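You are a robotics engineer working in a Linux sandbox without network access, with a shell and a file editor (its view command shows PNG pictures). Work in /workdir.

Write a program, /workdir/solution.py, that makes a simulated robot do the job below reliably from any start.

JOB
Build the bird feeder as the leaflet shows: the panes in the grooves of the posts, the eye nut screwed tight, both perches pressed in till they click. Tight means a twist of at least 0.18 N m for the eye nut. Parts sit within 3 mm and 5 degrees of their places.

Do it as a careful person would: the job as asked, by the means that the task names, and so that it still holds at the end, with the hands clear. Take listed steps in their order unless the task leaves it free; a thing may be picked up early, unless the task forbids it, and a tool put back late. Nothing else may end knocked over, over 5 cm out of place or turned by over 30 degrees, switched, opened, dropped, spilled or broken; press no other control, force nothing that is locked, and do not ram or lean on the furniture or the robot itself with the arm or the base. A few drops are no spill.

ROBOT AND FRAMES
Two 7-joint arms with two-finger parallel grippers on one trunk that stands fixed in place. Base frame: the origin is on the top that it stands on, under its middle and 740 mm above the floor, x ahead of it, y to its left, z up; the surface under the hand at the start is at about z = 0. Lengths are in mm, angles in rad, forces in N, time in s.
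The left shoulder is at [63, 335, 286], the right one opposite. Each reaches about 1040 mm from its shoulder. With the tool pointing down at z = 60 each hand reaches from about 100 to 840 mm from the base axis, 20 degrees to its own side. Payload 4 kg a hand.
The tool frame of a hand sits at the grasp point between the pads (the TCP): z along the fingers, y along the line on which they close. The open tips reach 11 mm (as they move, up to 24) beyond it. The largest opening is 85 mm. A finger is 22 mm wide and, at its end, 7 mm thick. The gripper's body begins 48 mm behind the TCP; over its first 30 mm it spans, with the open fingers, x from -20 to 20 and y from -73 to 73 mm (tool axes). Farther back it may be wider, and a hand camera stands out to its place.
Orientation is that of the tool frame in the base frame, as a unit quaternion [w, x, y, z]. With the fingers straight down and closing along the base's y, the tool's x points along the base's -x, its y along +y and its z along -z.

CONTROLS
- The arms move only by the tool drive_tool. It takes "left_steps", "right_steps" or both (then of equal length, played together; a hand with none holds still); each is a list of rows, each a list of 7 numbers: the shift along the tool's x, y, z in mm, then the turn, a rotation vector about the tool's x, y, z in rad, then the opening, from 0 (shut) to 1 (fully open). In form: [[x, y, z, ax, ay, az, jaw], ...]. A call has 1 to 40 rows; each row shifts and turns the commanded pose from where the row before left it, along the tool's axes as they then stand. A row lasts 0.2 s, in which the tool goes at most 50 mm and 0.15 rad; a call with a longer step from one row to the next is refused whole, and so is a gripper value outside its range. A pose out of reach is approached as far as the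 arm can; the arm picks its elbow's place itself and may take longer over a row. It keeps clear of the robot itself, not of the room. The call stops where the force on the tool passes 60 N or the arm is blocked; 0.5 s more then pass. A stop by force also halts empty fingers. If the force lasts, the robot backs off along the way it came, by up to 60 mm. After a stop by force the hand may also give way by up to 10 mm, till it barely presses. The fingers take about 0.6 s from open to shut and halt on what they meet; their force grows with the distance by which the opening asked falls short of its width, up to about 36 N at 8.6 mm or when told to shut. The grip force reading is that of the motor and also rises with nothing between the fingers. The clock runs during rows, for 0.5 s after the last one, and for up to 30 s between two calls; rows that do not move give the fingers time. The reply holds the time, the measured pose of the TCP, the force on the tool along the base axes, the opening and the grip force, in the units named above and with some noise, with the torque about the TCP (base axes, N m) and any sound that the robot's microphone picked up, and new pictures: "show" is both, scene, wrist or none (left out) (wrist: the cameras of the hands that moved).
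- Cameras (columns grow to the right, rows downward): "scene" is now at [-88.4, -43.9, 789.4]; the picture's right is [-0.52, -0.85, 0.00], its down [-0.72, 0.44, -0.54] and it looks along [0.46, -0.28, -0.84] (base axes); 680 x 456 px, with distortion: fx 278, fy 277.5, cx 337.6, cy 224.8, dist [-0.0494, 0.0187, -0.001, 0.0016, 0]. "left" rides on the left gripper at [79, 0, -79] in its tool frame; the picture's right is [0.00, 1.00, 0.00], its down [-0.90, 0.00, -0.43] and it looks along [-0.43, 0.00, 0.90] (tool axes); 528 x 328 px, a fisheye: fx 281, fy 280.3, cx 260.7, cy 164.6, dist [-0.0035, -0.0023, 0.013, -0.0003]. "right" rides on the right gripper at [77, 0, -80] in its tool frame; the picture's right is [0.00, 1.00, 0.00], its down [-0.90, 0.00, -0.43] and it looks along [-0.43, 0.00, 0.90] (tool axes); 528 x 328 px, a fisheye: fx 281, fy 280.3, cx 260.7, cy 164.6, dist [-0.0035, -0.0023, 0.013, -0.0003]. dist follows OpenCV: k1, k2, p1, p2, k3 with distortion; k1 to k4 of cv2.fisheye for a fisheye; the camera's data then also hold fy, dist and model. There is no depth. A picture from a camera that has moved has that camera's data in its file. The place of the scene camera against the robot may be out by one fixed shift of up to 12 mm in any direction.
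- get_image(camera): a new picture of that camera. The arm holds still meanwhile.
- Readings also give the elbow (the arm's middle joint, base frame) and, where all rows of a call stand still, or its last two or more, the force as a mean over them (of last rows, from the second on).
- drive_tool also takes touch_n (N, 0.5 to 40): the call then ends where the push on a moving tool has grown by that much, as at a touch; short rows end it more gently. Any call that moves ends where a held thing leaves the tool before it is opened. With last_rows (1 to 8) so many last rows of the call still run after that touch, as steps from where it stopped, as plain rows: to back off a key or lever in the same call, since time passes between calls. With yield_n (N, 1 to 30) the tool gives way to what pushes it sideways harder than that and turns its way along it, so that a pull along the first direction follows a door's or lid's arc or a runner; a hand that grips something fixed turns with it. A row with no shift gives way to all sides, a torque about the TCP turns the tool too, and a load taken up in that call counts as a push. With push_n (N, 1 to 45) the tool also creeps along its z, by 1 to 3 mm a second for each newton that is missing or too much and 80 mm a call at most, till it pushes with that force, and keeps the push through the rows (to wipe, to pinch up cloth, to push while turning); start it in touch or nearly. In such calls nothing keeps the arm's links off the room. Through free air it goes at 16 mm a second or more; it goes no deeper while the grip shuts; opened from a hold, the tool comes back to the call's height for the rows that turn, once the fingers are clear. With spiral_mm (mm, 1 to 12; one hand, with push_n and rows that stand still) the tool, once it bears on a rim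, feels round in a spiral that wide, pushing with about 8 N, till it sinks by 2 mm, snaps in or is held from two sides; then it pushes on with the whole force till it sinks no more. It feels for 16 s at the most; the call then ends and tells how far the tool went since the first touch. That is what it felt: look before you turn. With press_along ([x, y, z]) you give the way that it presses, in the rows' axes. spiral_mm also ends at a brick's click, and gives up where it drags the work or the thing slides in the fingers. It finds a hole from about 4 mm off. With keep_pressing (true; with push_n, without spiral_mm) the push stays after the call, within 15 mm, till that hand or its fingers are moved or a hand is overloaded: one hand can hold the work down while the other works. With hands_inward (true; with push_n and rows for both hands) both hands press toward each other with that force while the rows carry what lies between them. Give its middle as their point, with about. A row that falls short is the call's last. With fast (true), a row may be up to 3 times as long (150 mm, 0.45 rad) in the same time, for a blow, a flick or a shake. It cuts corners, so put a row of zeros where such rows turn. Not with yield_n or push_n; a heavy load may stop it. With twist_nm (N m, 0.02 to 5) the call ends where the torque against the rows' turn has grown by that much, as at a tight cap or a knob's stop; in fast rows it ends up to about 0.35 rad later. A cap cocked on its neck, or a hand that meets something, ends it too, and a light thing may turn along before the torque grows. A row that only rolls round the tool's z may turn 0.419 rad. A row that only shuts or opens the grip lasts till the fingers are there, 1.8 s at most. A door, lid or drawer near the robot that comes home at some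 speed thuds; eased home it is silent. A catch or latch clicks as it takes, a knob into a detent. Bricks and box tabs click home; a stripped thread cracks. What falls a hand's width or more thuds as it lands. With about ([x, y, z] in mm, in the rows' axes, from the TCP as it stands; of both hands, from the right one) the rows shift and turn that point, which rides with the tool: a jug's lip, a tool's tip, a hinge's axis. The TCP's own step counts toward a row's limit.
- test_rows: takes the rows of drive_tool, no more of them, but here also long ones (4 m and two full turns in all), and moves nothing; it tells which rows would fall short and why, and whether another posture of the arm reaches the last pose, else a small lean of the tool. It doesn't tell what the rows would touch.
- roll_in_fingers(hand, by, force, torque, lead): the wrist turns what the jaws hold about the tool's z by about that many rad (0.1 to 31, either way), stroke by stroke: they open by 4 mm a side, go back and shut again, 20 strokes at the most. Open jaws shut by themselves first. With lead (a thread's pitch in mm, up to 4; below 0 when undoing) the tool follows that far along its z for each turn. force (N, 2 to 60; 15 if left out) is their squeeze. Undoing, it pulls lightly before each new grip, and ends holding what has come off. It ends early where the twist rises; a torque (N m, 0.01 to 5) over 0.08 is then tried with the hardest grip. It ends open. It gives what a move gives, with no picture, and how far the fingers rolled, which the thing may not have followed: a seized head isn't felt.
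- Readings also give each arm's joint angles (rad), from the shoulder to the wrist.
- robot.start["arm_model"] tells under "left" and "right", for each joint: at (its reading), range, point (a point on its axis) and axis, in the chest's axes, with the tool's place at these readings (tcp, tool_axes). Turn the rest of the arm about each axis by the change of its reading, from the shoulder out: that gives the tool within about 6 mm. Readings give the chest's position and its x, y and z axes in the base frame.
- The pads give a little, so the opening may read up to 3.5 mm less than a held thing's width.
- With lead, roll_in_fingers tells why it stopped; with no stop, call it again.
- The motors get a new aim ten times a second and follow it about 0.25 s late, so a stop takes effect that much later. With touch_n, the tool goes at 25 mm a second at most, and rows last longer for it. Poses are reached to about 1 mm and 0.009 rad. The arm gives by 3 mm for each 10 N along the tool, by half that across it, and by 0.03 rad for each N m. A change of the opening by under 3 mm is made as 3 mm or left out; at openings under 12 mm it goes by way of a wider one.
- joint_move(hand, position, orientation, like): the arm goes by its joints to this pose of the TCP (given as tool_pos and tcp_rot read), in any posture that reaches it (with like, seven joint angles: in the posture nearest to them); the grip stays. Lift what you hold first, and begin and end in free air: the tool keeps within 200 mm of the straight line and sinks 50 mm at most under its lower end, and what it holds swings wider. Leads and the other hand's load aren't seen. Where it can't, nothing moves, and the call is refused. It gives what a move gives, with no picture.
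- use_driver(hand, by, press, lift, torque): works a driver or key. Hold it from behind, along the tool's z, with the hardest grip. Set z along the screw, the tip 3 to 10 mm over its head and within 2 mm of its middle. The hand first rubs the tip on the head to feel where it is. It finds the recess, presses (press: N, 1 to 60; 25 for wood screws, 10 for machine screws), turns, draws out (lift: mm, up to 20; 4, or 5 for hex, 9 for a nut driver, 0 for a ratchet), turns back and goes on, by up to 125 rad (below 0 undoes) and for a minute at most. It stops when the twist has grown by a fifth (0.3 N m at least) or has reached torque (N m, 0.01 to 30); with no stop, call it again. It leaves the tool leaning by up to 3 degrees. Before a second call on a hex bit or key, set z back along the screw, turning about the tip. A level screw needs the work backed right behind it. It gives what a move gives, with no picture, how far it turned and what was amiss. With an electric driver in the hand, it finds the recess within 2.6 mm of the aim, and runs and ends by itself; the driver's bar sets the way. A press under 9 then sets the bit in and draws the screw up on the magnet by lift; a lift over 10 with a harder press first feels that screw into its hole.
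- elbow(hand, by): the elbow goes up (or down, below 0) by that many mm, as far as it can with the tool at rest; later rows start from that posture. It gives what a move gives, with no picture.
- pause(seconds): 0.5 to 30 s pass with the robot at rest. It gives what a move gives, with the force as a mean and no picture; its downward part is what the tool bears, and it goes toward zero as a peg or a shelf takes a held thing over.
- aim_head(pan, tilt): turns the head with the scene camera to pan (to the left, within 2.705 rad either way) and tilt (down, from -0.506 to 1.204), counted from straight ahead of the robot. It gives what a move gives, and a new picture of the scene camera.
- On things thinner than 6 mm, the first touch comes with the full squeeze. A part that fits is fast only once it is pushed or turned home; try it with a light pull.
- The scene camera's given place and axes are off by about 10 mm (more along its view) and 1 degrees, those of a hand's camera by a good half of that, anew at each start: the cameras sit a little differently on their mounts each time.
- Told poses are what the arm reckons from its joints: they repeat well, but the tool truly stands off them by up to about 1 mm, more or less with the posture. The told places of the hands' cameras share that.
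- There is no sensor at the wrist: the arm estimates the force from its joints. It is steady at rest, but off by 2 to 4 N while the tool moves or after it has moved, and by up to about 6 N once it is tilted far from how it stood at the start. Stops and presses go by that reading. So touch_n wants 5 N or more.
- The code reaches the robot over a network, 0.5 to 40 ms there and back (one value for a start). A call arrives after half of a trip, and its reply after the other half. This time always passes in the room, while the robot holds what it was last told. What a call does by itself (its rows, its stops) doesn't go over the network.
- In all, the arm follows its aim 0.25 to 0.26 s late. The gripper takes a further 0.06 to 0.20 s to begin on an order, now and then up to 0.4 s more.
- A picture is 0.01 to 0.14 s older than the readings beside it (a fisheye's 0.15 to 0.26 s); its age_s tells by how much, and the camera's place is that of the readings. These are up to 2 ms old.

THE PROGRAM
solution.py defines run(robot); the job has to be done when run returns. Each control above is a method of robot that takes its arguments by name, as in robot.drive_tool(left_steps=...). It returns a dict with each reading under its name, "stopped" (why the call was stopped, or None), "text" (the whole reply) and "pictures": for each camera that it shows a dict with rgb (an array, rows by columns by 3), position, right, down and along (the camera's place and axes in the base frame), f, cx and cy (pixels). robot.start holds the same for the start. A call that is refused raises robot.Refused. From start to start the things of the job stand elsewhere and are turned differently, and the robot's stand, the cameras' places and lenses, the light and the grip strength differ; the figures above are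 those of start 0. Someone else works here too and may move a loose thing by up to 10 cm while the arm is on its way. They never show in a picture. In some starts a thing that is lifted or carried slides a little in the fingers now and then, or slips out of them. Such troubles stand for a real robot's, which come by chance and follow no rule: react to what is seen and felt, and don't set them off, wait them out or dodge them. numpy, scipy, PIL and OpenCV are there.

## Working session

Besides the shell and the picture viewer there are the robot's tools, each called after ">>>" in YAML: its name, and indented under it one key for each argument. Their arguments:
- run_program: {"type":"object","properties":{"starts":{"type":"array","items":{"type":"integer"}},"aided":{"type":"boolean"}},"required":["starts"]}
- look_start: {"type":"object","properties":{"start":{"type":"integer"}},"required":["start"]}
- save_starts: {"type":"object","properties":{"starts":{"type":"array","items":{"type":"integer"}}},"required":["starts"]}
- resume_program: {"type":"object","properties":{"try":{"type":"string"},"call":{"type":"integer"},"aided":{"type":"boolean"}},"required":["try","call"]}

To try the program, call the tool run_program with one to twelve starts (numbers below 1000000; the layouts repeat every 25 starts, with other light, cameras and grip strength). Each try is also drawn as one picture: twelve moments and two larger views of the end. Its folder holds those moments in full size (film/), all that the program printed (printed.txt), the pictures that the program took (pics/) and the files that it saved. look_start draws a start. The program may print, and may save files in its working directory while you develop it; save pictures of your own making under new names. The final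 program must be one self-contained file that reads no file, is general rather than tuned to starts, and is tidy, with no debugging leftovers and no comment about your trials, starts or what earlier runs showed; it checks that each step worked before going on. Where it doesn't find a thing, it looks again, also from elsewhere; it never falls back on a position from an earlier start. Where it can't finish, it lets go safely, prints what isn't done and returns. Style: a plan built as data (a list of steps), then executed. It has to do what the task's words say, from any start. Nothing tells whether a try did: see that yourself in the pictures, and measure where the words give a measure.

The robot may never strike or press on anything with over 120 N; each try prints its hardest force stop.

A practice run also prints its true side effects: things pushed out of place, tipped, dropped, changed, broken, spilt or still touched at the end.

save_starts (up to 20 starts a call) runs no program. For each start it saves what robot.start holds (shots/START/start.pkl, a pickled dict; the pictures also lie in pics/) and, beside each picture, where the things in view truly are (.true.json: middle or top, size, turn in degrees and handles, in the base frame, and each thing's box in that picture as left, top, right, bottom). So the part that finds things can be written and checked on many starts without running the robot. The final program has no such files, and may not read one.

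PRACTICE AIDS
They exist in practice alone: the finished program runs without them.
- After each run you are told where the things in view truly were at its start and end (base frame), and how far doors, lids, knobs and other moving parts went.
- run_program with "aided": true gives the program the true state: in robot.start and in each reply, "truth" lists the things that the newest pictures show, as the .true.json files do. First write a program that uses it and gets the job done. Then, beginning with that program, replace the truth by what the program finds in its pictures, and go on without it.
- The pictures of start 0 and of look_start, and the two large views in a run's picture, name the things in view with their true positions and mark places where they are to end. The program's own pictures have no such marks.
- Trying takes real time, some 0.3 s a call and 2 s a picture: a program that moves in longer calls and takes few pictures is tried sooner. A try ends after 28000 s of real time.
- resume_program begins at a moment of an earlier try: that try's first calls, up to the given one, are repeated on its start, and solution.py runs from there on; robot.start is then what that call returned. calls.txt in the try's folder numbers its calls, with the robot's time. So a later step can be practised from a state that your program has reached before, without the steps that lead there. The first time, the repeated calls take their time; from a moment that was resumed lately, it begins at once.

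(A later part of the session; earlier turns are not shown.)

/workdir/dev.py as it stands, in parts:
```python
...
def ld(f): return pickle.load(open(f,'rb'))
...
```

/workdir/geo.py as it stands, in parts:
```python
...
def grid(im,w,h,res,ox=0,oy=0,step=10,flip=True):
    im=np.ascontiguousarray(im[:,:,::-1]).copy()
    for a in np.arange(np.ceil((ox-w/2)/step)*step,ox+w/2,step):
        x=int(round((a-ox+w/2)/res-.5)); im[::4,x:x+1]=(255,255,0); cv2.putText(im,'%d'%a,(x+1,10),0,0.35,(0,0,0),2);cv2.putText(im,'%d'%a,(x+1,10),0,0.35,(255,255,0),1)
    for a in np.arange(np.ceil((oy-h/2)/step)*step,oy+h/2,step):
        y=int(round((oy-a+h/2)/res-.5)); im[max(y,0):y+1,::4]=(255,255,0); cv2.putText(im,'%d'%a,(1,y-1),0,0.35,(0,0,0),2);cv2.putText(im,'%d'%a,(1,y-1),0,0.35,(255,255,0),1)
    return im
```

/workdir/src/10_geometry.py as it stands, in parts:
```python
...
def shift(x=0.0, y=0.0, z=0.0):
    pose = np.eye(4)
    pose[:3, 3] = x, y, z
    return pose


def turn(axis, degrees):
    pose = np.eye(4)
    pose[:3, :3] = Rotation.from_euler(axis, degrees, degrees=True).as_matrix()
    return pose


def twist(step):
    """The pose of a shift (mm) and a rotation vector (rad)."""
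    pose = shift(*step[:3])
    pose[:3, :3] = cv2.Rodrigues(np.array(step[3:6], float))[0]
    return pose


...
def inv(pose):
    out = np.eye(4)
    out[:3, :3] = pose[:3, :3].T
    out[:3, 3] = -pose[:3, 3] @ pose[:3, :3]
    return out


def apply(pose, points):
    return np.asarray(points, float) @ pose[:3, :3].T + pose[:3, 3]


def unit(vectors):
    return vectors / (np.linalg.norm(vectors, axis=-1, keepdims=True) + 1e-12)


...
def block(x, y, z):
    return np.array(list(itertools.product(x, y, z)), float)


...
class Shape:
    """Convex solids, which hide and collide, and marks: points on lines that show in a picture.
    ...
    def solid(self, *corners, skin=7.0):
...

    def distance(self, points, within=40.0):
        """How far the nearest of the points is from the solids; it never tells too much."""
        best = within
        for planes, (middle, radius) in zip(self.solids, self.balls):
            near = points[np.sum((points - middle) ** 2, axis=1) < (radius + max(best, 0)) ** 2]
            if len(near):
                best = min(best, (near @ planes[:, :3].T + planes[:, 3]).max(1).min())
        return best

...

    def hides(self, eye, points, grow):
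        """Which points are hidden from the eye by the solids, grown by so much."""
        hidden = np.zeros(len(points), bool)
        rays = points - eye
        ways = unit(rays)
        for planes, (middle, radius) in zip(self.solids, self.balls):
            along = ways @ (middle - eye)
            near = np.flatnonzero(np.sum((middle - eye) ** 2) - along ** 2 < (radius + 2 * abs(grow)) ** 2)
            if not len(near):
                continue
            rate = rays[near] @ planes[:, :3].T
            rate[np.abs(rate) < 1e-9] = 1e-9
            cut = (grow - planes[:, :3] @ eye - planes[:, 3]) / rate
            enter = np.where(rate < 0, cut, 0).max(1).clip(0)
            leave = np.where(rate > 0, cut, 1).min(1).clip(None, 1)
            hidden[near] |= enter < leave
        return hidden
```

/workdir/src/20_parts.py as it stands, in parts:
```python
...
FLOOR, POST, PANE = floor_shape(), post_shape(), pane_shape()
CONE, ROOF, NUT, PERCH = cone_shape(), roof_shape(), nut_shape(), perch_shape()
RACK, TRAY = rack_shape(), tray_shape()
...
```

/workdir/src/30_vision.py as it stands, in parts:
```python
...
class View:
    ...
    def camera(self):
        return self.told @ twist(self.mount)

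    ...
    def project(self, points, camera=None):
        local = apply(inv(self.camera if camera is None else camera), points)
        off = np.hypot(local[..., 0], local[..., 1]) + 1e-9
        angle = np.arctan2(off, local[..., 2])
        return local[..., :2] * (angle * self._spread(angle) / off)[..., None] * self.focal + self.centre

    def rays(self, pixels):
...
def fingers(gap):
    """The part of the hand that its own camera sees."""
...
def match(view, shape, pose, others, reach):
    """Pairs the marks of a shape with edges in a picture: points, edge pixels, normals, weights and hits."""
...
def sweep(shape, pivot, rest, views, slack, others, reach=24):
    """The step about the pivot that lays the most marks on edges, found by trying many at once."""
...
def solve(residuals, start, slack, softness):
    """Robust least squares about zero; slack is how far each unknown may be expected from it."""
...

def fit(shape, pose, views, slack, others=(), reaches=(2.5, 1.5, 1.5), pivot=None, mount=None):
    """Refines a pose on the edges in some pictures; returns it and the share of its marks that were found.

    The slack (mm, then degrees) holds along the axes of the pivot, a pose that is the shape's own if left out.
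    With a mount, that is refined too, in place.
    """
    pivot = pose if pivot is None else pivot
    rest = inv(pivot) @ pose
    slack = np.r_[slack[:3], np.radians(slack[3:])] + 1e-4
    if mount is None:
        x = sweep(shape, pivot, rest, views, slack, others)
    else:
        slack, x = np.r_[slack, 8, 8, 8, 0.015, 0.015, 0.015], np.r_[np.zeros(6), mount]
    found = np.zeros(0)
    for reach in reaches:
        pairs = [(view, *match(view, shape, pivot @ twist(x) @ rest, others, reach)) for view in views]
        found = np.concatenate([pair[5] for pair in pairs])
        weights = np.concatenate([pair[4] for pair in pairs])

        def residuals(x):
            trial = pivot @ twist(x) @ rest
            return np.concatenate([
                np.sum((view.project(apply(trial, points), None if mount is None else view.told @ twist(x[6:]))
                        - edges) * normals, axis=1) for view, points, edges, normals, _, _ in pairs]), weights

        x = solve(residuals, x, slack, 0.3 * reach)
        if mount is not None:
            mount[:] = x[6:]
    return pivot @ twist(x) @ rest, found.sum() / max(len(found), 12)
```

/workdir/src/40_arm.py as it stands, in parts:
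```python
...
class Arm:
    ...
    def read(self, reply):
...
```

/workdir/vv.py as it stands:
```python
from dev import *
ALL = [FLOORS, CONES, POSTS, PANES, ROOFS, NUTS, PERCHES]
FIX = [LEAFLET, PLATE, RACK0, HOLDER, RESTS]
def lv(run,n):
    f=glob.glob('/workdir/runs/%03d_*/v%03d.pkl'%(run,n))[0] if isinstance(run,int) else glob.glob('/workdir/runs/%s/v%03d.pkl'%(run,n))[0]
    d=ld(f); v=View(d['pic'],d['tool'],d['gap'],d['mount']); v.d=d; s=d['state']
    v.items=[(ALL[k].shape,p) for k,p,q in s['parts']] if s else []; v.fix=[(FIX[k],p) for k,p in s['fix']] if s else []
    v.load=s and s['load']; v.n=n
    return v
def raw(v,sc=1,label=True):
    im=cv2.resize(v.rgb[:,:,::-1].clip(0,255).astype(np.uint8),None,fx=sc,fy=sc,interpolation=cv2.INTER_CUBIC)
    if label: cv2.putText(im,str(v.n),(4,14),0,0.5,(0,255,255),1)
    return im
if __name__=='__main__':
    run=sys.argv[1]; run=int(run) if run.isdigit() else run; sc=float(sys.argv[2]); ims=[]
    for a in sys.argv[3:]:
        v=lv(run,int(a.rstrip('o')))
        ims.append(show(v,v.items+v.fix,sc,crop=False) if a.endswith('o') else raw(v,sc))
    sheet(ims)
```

View /workdir/v/a.png

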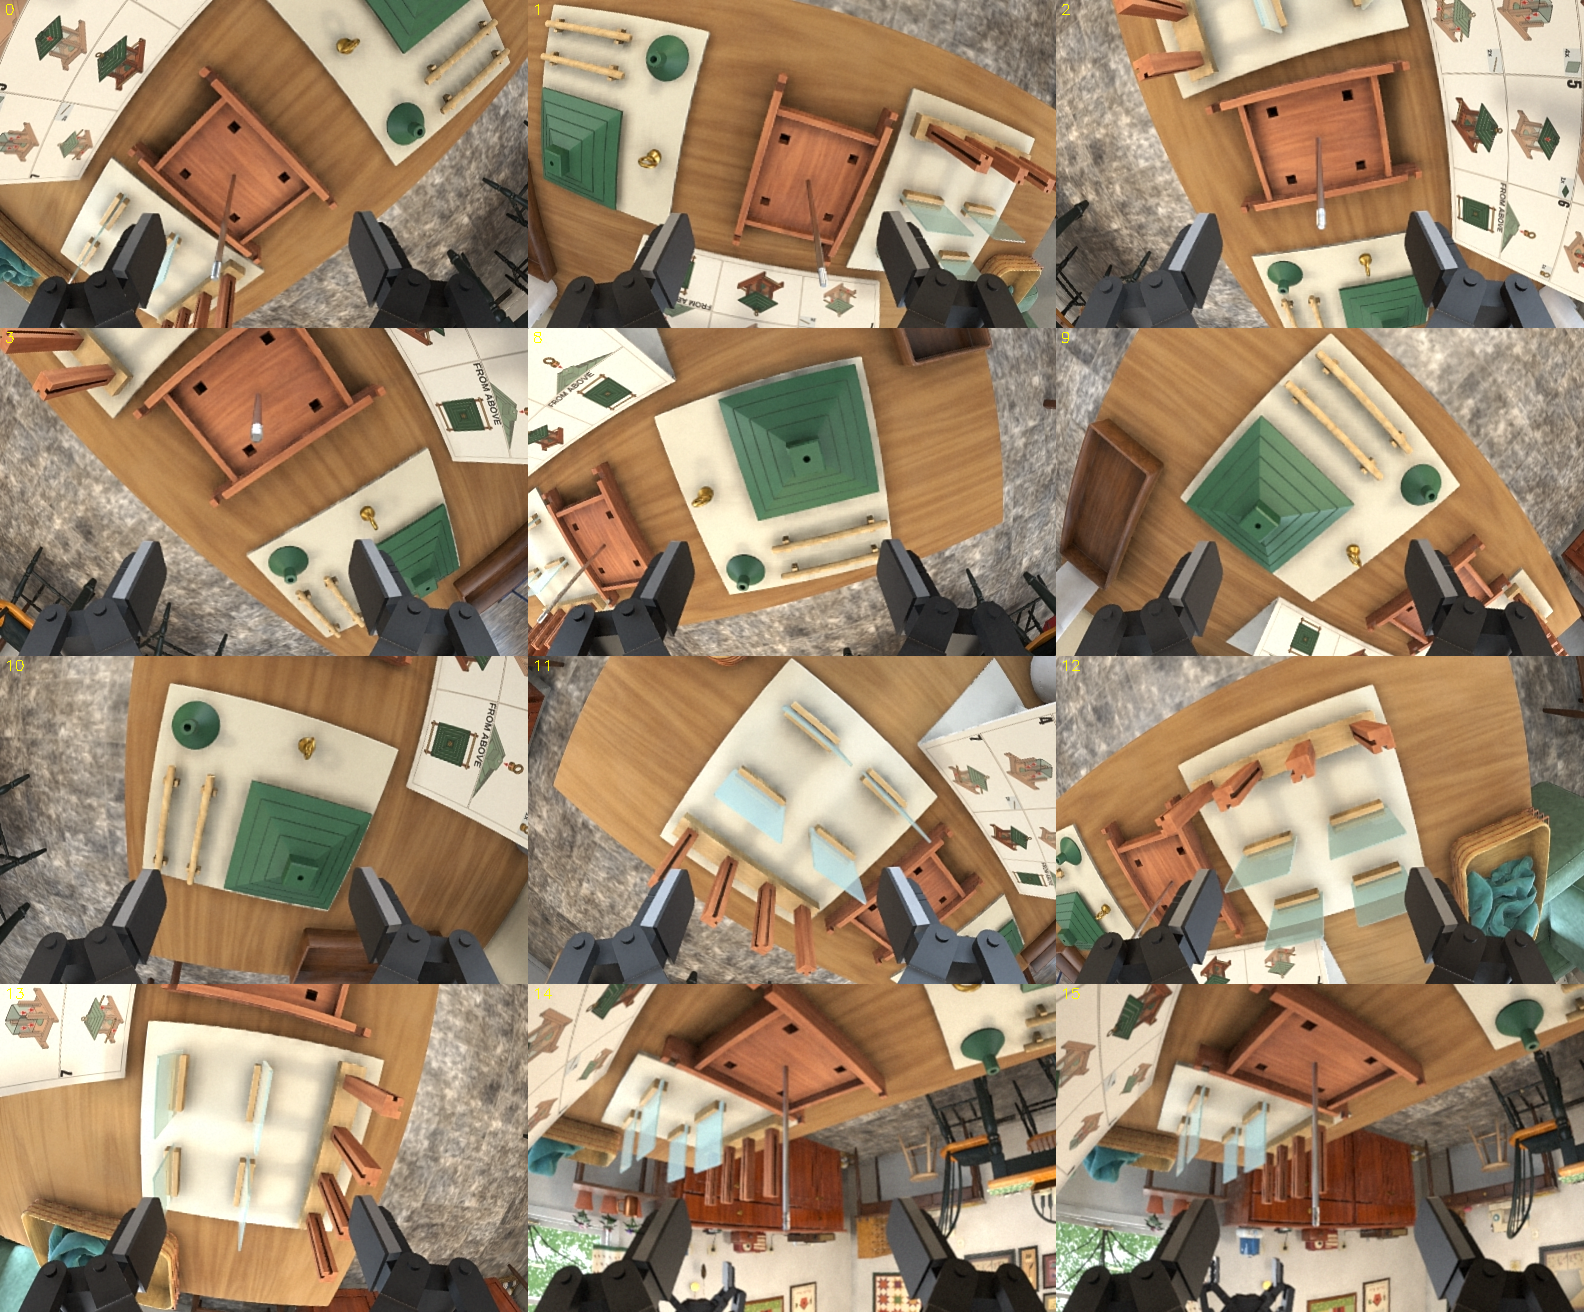

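```bash
cd /workdir && python3 - <<'E'
p='src/10_geometry.py'; s=open(p).read()
i=s.index("    def hides(self")
s=s[:i]+'''    def cast(self, eye, ways, grow=0.0):
        """How far rays from the eye go till they meet the solids, grown by so much, and the face that they meet."""
        depth, face = np.full(len(ways), np.inf), np.zeros(len(ways), int)
        for number, (planes, (middle, radius)) in enumerate(zip(self.solids, self.balls)):
            along = ways @ (middle - eye)
            near = np.flatnonzero(np.sum((middle - eye) ** 2) - along ** 2 < (radius + 2 * abs(grow)) ** 2)
            if len(near):
                rate = ways[near] @ planes[:, :3].T
                rate[np.abs(rate) < 1e-9] = 1e-9
                cut = (grow - planes[:, :3] @ eye - planes[:, 3]) / rate
                entries = np.where(rate < 0, cut, 0)
                enter = entries.max(1).clip(0)
                hit = enter < np.where(rate > 0, cut, depth[near, None]).min(1).clip(None, depth[near])
                depth[near[hit]], face[near[hit]] = enter[hit], 100 * number + entries[hit].argmax(1)
        return depth, face

    def hides(self, eye, points, grow):
        return self.cast(eye, unit(points - eye), grow)[0] < np.linalg.norm(points - eye, axis=1)
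'''
s=s.replace('''    def distance(self, points''','''    def add(self, other, pose):
        """Takes in the solids and marks of a shape that stands at a pose in this one's frame."""
        self.solids += [planes @ inv(pose) for planes in other.solids]
        self.balls += [(apply(pose, middle), radius) for middle, radius in other.balls]
        points, tangents, rest = np.split(other.marks, [3, 6], axis=1)
        labels = (0, 0, self.marks[:, 8].max(initial=-1) + 1)
        self.marks = np.vstack([self.marks, np.c_[apply(pose, points), tangents @ pose[:3, :3].T, rest + labels]])
        return self

    def distance(self, points''')
open(p,'w').write(s)

p='src/30_vision.py'; s=open(p).read()
i=s.index("def fit(")
s=s[:i]+'''def spread(slack):
    return np.r_[slack[:3], np.radians(slack[3:])] + 1e-4


def misses(pairs, pose, mount=None):
    """How far the marks of a shape at this pose lie from the edges that they were paired with, and their weights."""
    offs = [np.sum((view.project(apply(pose, points), None if mount is None else view.told @ twist(mount)) - edges)
                   * normals, axis=1) for view, points, edges, normals, _, _ in pairs]
    return np.concatenate(offs), np.concatenate([pair[4] for pair in pairs])


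def share_found(pairs):
    found = np.concatenate([pair[5] for pair in pairs])
    return found.sum() / max(len(found), 12)


def fit(shape, pose, views, slack, others=(), pivot=None):
    """Refines a pose on the edges in some pictures; returns it and the share of its marks that were found.

    The slack (mm, then degrees) holds along the axes of the pivot, a pose that is the shape's own if left out.
    """
    pivot = pose if pivot is None else pivot
    rest, slack = inv(pivot) @ pose, spread(slack)
    step = sweep(shape, pivot, rest, views, slack, others)
    for reach in (2.5, 1.5, 1.5):
        pairs = [(view, *match(view, shape, pivot @ twist(step) @ rest, others, reach)) for view in views]
        step = solve(lambda x: misses(pairs, pivot @ twist(x) @ rest), step, slack, 0.3 * reach)
    return pivot @ twist(step) @ rest, share_found(pairs)


def fit_mount(shape, pose, views, slack, others=()):
    """As fit, but it also corrects the mount that the views share, in place."""
    mount = views[0].mount
    seen = [fit(shape, pose, [view], (9, 9, 7, 0.7, 0.7, 2), others)[0] for view in views]
    step, slack = np.r_[np.zeros(6), mount], np.r_[spread(slack), 8, 8, 8, 0.012, 0.012, 0.012]
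    for reach, softness in ((1.5, 8.0), (3.0, 1.0), (2.0, 0.6), (1.5, 0.45)):
        pairs = [(view, *match(view, shape, where, others, reach)) for view, where in zip(views, seen)]
        step = solve(lambda x: misses(pairs, pose @ twist(x), x[6:]), step, slack, softness)
        mount[:] = step[6:]
        seen = [pose @ twist(step)] * len(views)
    return seen[0], share_found(pairs)
'''
open(p,'w').write(s)
E
cat > tr.py <<'E'
from vv import *
KINDS = {"bird feeder floor": 'floor', "seed cone": 'cone', "grooved post": 'post', "feeder pane": 'pane', "feeder roof": 'roof', "eye nut": 'nut', "round perch": 'perch', "cream parts board":'board'}
SH=dict(floor=FLOOR,cone=CONE,post=POST,pane=PANE,roof=ROOF,nut=NUT,perch=PERCH,rack=RACK,tray=TRAY)
def tposes(views):
    T={}
    for v in views:
        for t in v.d['truth'] or []:
            if t['name'] in KINDS: T[(t['name'],tuple(np.round(np.array(t['centre'])/8)))]=t
    out=[]
    for t in T.values():
        k=KINDS[t['name']]; x,y,z=t['centre']
        if k=='board': k='rack' if y<-200 else 'tray'
        if k in('floor','rack','tray'): P=shift(x,y,0)@turn('z',t['yaw']-90)
        elif k=='perch': P=shift(x,y,z)@turn('z',t['yaw'])
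        elif k=='pane': P=shift(x,y,z)@turn('z',t['yaw'])@turn('x',t['tilt'])@shift(z=-50)
        else: P=shift(x,y,t['foot_top_z'][0]-(0.5 if k=='post' else 0))@turn('z',t['yaw'])
        if not any(k==a and np.linalg.norm(P[:3,3]-b[:3,3])<5 for a,b in out): out.append((k,P))
    return out
S12=[3,4,5,6,7,8,10,13,17,20,22,24]
def load(s,cal=True):
    V=[lv('012_start%d'%s,n) for n in range(16)]
    m=np.zeros(6); ml=np.zeros(6)
    if cal: m[:]=ld('/workdir/mounts12.pkl')[s]
    for v in V: v.mount=m if v.d['side']=='right' else ml
    return V,tposes(V)
E
cat > c1.py <<'E'
from tr import *
M={}
for s in S12:
    V,T=load(s,False); F=[p for k,p in T if k=='floor'][0]; t=time.time()
    P,sh=fit_mount(FLOOR,F@shift(4,-3)@turn('z',1),V[:3],(10,10,0.1,0.05,0.05,4)); m1=V[0].mount.copy()
    P2,sh2=fit_mount(FLOOR,P,V[:8],(10,10,0.1,0.05,0.05,4)); m=V[0].mount; M[s]=m.copy()
    print(s,'%.2f %.2f'%(sh,sh2),m1[:3],np.degrees(m1[3:]),'|',m[:3],np.degrees(m[3:]),'|',(P2-F)[:3,3],'%.1fs'%(time.time()-t))
pickle.dump(M,open('mounts12.pkl','wb'))
E
python3 c1.py
```

```text
3 0.99 0.99 [ 4.05  5.15 -0.45] [-0.54 -0.37  0.07] | [ 3.1   4.01 -0.31] [-0.72 -0.21 -0.24] | [ 0.16 -0.26  0.01] 0.5s
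4 0.99 0.99 [ 5.04  5.97 11.53] [0.48 0.01 0.  ] | [ 4.06  5.35 11.56] [ 0.39  0.18 -0.27] | [-0.01  0.13  0.01] 0.5s
5 0.99 0.99 [-1.11  1.75  2.9 ] [-0.24  0.2   0.05] | [-1.53  1.07  2.91] [-0.36  0.26 -0.23] | [-0.12 -0.31 -0.  ] 0.5s
6 0.96 0.97 [ 2.66 -4.42  3.95] [ 0.11 -0.16 -0.48] | [ 3.24 -3.87  3.86] [ 0.2  -0.25 -0.38] | [-0.68  0.52  0.  ] 0.7s
7 0.94 0.96 [5.45 0.79 7.31] [ 0.75 -0.24 -0.26] | [5.69 0.54 7.4 ] [ 0.69 -0.28 -0.24] | [-0.64 -0.26 -0.01] 0.6s
8 1.00 0.99 [ 0.97  0.46 -5.3 ] [-0.68  0.36 -0.  ] | [ 2.14  0.51 -5.47] [-0.67  0.19  0.55] | [-0.28 -0.19  0.01] 0.5s
10 1.00 0.99 [-4.67 -1.3   5.25] [-0.15  0.5   0.19] | [-4.98 -1.51  5.2 ] [-0.21  0.54 -0.18] | [ 0.25  0.02 -0.01] 0.5s
13 0.98 0.97 [-9.48  3.63  7.44] [-0.12  0.02  0.35] | [-9.83  2.5   7.69] [-0.3   0.08  0.39] | [ 1.06 -0.83 -0.01] 0.5s
17 0.93 0.94 [ 3.47  1.21 -9.35] [-0.11 -0.08 -0.43] | [ 2.95  1.14 -9.39] [-0.12  0.   -0.43] | [-0.13 -0.11  0.  ] 0.5s
20 0.99 0.97 [-0.94 -1.55 -7.04] [-0.1   0.08  0.01] | [-0.79 -1.54 -6.9 ] [-0.1   0.06  0.2 ] | [-1.21 -0.37 -0.01] 0.5s
22 0.98 0.99 [ 0.08 -4.15  3.8 ] [ 0.12  0.16 -0.11] | [-0.28 -4.93  3.86] [-0.    0.2  -0.37] | [-0.39  0.17  0.01] 0.5s
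24 0.98 0.98 [ 4.2  -2.31  2.6 ] [0.22 0.65 0.11] | [ 3.25 -2.04  2.75] [0.26 0.8  0.09] | [-0.08 -0.58 -0.01] 0.5s
```

```bash
cd /workdir && sed -i 's/(9, 9, 7, 0.7, 0.7, 2)/(9, 9, 9, 0.7, 0.7, 2)/' src/30_vision.py && cat > c2.py <<'E'
from tr import *
import collections
import matplotlib; matplotlib.use('Agg'); import matplotlib.pyplot as plt
TABLE=Shape().solid(block((370,715),(-690,220),(-20,0)),skin=500)
C=collections.defaultdict(list); W=[]
for s in S12:
    V,T=load(s); ws=[]
    for n in (0,1,2,4,6,8,9,10,11,12,13):
        v=V[n]; g=np.stack(np.meshgrid(np.arange(0,528,2),np.arange(0,328,2)),-1); rays=v.rays(g.reshape(-1,2)); eye=v.camera[:3,3]
        D=[];names=[]
        for k,sh,P in [(k,SH[k],P) for k,P in T]+[('table',TABLE,np.eye(4)),('hand',fingers(v.gap),v.tool)]:
            d,f=sh.cast(apply(inv(P),eye),rays@P[:3,:3],2.0 if k=='hand' else 0)
            if k in('rack','tray'): D.append(np.where(f<100,d,np.inf)); names.append('board'); d=np.where(f>=100,d,np.inf); k='bars'
            D.append(d); names.append(k)
        D=np.array(D); lab=np.where(np.isfinite(D.min(0)),D.argmin(0),-1).reshape(g.shape[:2]); nm=np.array(names+['none'])[lab]
        Dn=D.copy(); Dn[[i for i,k in enumerate(names) if k=='pane']]=np.inf; back=np.array(names+['none'])[np.where(np.isfinite(Dn.min(0)),Dn.argmin(0),-1)].reshape(nm.shape)
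        im=v.smooth[::2,::2]
        tm=cv2.erode((nm=='table').astype(np.uint8),np.ones((3,3)))>0; ref=np.median(im[tm],0); ws.append(ref)
        for k in set(names)-{'hand'}:
            for b in (['board','table','floor'] if k=='pane' else [None]):
                m=cv2.erode(((nm==k)&((back==b) if b else True)).astype(np.uint8),np.ones((2,2) if k in('nut','perch') else (3,3)))>0
                if m.sum()>3:
                    px=im[m]; px=px[np.random.randint(len(px),size=25)]; C[k+('/'+b if b else '')].append(np.c_[px,np.tile(ref,(25,1))])
    ws=np.array(ws); print(s,np.median(ws,0).round(),np.log(ws[:,[0,2]]/ws[:,[1]]).mean(0),np.log(ws[:,[0,2]]/ws[:,[1]]).std(0),ws[:,1].min().round(),ws[:,1].max().round())
fig,ax=plt.subplots(1,2,figsize=(16,8))
for k,a in sorted(C.items()):
    a=np.vstack(a)+4; c=np.log(a[:,[0,2]]/a[:,[1]]); r=c-np.log(a[:,[3,5]]/a[:,[4]]); L=np.log(a[:,1]/a[:,4])
    col={'table':'k','pane/board':'c','pane/table':'b','pane/floor':'m','floor':'r','post':'orange','roof':'g','cone':'lime','nut':'gold','perch':'brown','board':'gray','bars':'pink'}[k]
    ax[0].scatter(*c[::2].T,s=2,label=k,c=col); ax[1].scatter(*r[::2].T,s=2,c=col)
    print('%-11s'%k,np.percentile(c,[10,50,90],axis=0).T.ravel(),'| rel',np.percentile(r,[10,50,90],axis=0).T.ravel(),'| L',np.percentile(L,[10,50,90]))
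ax[0].legend(markerscale=6); [a.grid() for a in ax]; plt.tight_layout(); plt.savefig('v/a.png',dpi=80)
E
python3 c2.py 2>&1 | tail -30
```

```text
Traceback (most recent call last):
  File "/workdir/c2.py", line 3, in <module>
    import matplotlib; matplotlib.use('Agg'); import matplotlib.pyplot as plt
    ^^^^^^^^^^^^^^^^^
ModuleNotFoundError: No module named 'matplotlib'
```

```bash
cd /workdir && python3 - <<'E'
s=open('c2.py').read()
s=s.replace("import matplotlib; matplotlib.use('Agg'); import matplotlib.pyplot as plt\n","")
s=s[:s.index("fig,ax=")]+'''for k,a in sorted(C.items()):
    a=np.vstack(a)+4; c=np.log(a[:,[0,2]]/a[:,[1]]); r=c-np.log(a[:,[3,5]]/a[:,[4]]); L=np.log(a[:,1]/a[:,4])
    print('%-11s'%k,np.percentile(c,[10,50,90],axis=0).T.ravel(),'| rel',np.percentile(r,[10,50,90],axis=0).T.ravel(),'| L',np.percentile(L,[10,50,90]))
pickle.dump(dict(C),open('colours.pkl','wb'))
'''
open('c2.py','w').write(s)
E
python3 c2.py 2>&1 | tail -30
```

```text
3 [168. 118.  71.] [ 0.35 -0.5 ] [0.01 0.  ] 102.0 142.0
4 [142. 102.  64.] [ 0.33 -0.47] [0.01 0.01] 93.0 122.0
5 [208. 148.  85.] [ 0.36 -0.55] [0.01 0.  ] 107.0 160.0
6 [159. 105.  60.] [ 0.4  -0.56] [0.03 0.02] 89.0 153.0
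7 [154. 110.  66.] [ 0.34 -0.52] [0.   0.01] 96.0 122.0
8 [167. 119.  73.] [ 0.33 -0.48] [0.01 0.01] 109.0 132.0
10 [142. 104.  62.] [ 0.32 -0.52] [0.01 0.01] 95.0 123.0
13 [137. 105.  67.] [ 0.27 -0.46] [0.01 0.01] 92.0 122.0
17 [157. 110.  66.] [ 0.35 -0.51] [0.01 0.02] 92.0 122.0
20 [128.  98.  67.] [ 0.27 -0.39] [0.01 0.01] 85.0 106.0
22 [163. 116.  69.] [ 0.35 -0.51] [0.01 0.  ] 102.0 132.0
24 [138. 100.  61.] [ 0.32 -0.5 ] [0.01 0.02] 81.0 112.0
bars        [ 0.11  0.19  0.26 -0.45 -0.37 -0.26] | rel [-0.2  -0.13 -0.08  0.04  0.11  0.19] | L [-0.11  0.32  0.59]
board       [-0.01  0.05  0.1  -0.2  -0.15 -0.06] | rel [-0.31 -0.27 -0.25  0.3   0.33  0.39] | L [0.36 0.59 0.75]
cone        [-0.49 -0.36 -0.24 -0.38 -0.3  -0.2 ] | rel [-0.79 -0.69 -0.58  0.11  0.17  0.27] | L [-0.47 -0.08  0.24]
floor       [ 0.37  0.48  0.56 -0.47 -0.38 -0.27] | rel [0.08 0.15 0.22 0.02 0.1  0.19] | L [-0.7  -0.09  0.17]
nut         [ 0.13  0.24  0.33 -0.93 -0.7  -0.41] | rel [-0.19 -0.09 -0.01 -0.45 -0.22  0.06] | L [-0.27  0.06  0.47]
pane/board  [-0.15 -0.07 -0.   -0.15 -0.07  0.01] | rel [-0.44 -0.4  -0.34  0.34  0.39  0.48] | L [0.38 0.63 0.85]
pane/floor  [-0.13 -0.12 -0.08  0.01  0.03  0.03] | rel [-0.44 -0.43 -0.39  0.46  0.48  0.48] | L [0.35 0.36 0.46]
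pane/table  [-0.11  0.01  0.11 -0.28 -0.16  0.  ] | rel [-0.41 -0.31 -0.22  0.2   0.31  0.47] | L [0.08 0.28 0.71]
perch       [ 0.11  0.17  0.23 -0.43 -0.36 -0.29] | rel [-0.2  -0.15 -0.12  0.07  0.11  0.18] | L [0.2  0.43 0.55]
post        [ 0.33  0.48  0.62 -0.52 -0.4  -0.27] | rel [ 0.02  0.16  0.28 -0.04  0.08  0.19] | L [-0.76 -0.29  0.35]
roof        [-0.52 -0.4  -0.28 -0.38 -0.31 -0.22] | rel [-0.83 -0.73 -0.61  0.11  0.16  0.24] | L [-0.27 -0.03  0.2 ]
table       [ 0.26  0.32  0.38 -0.54 -0.48 -0.41] | rel [-0.03 -0.    0.04 -0.04  0.    0.03] | L [-0.3   0.    0.14]
```

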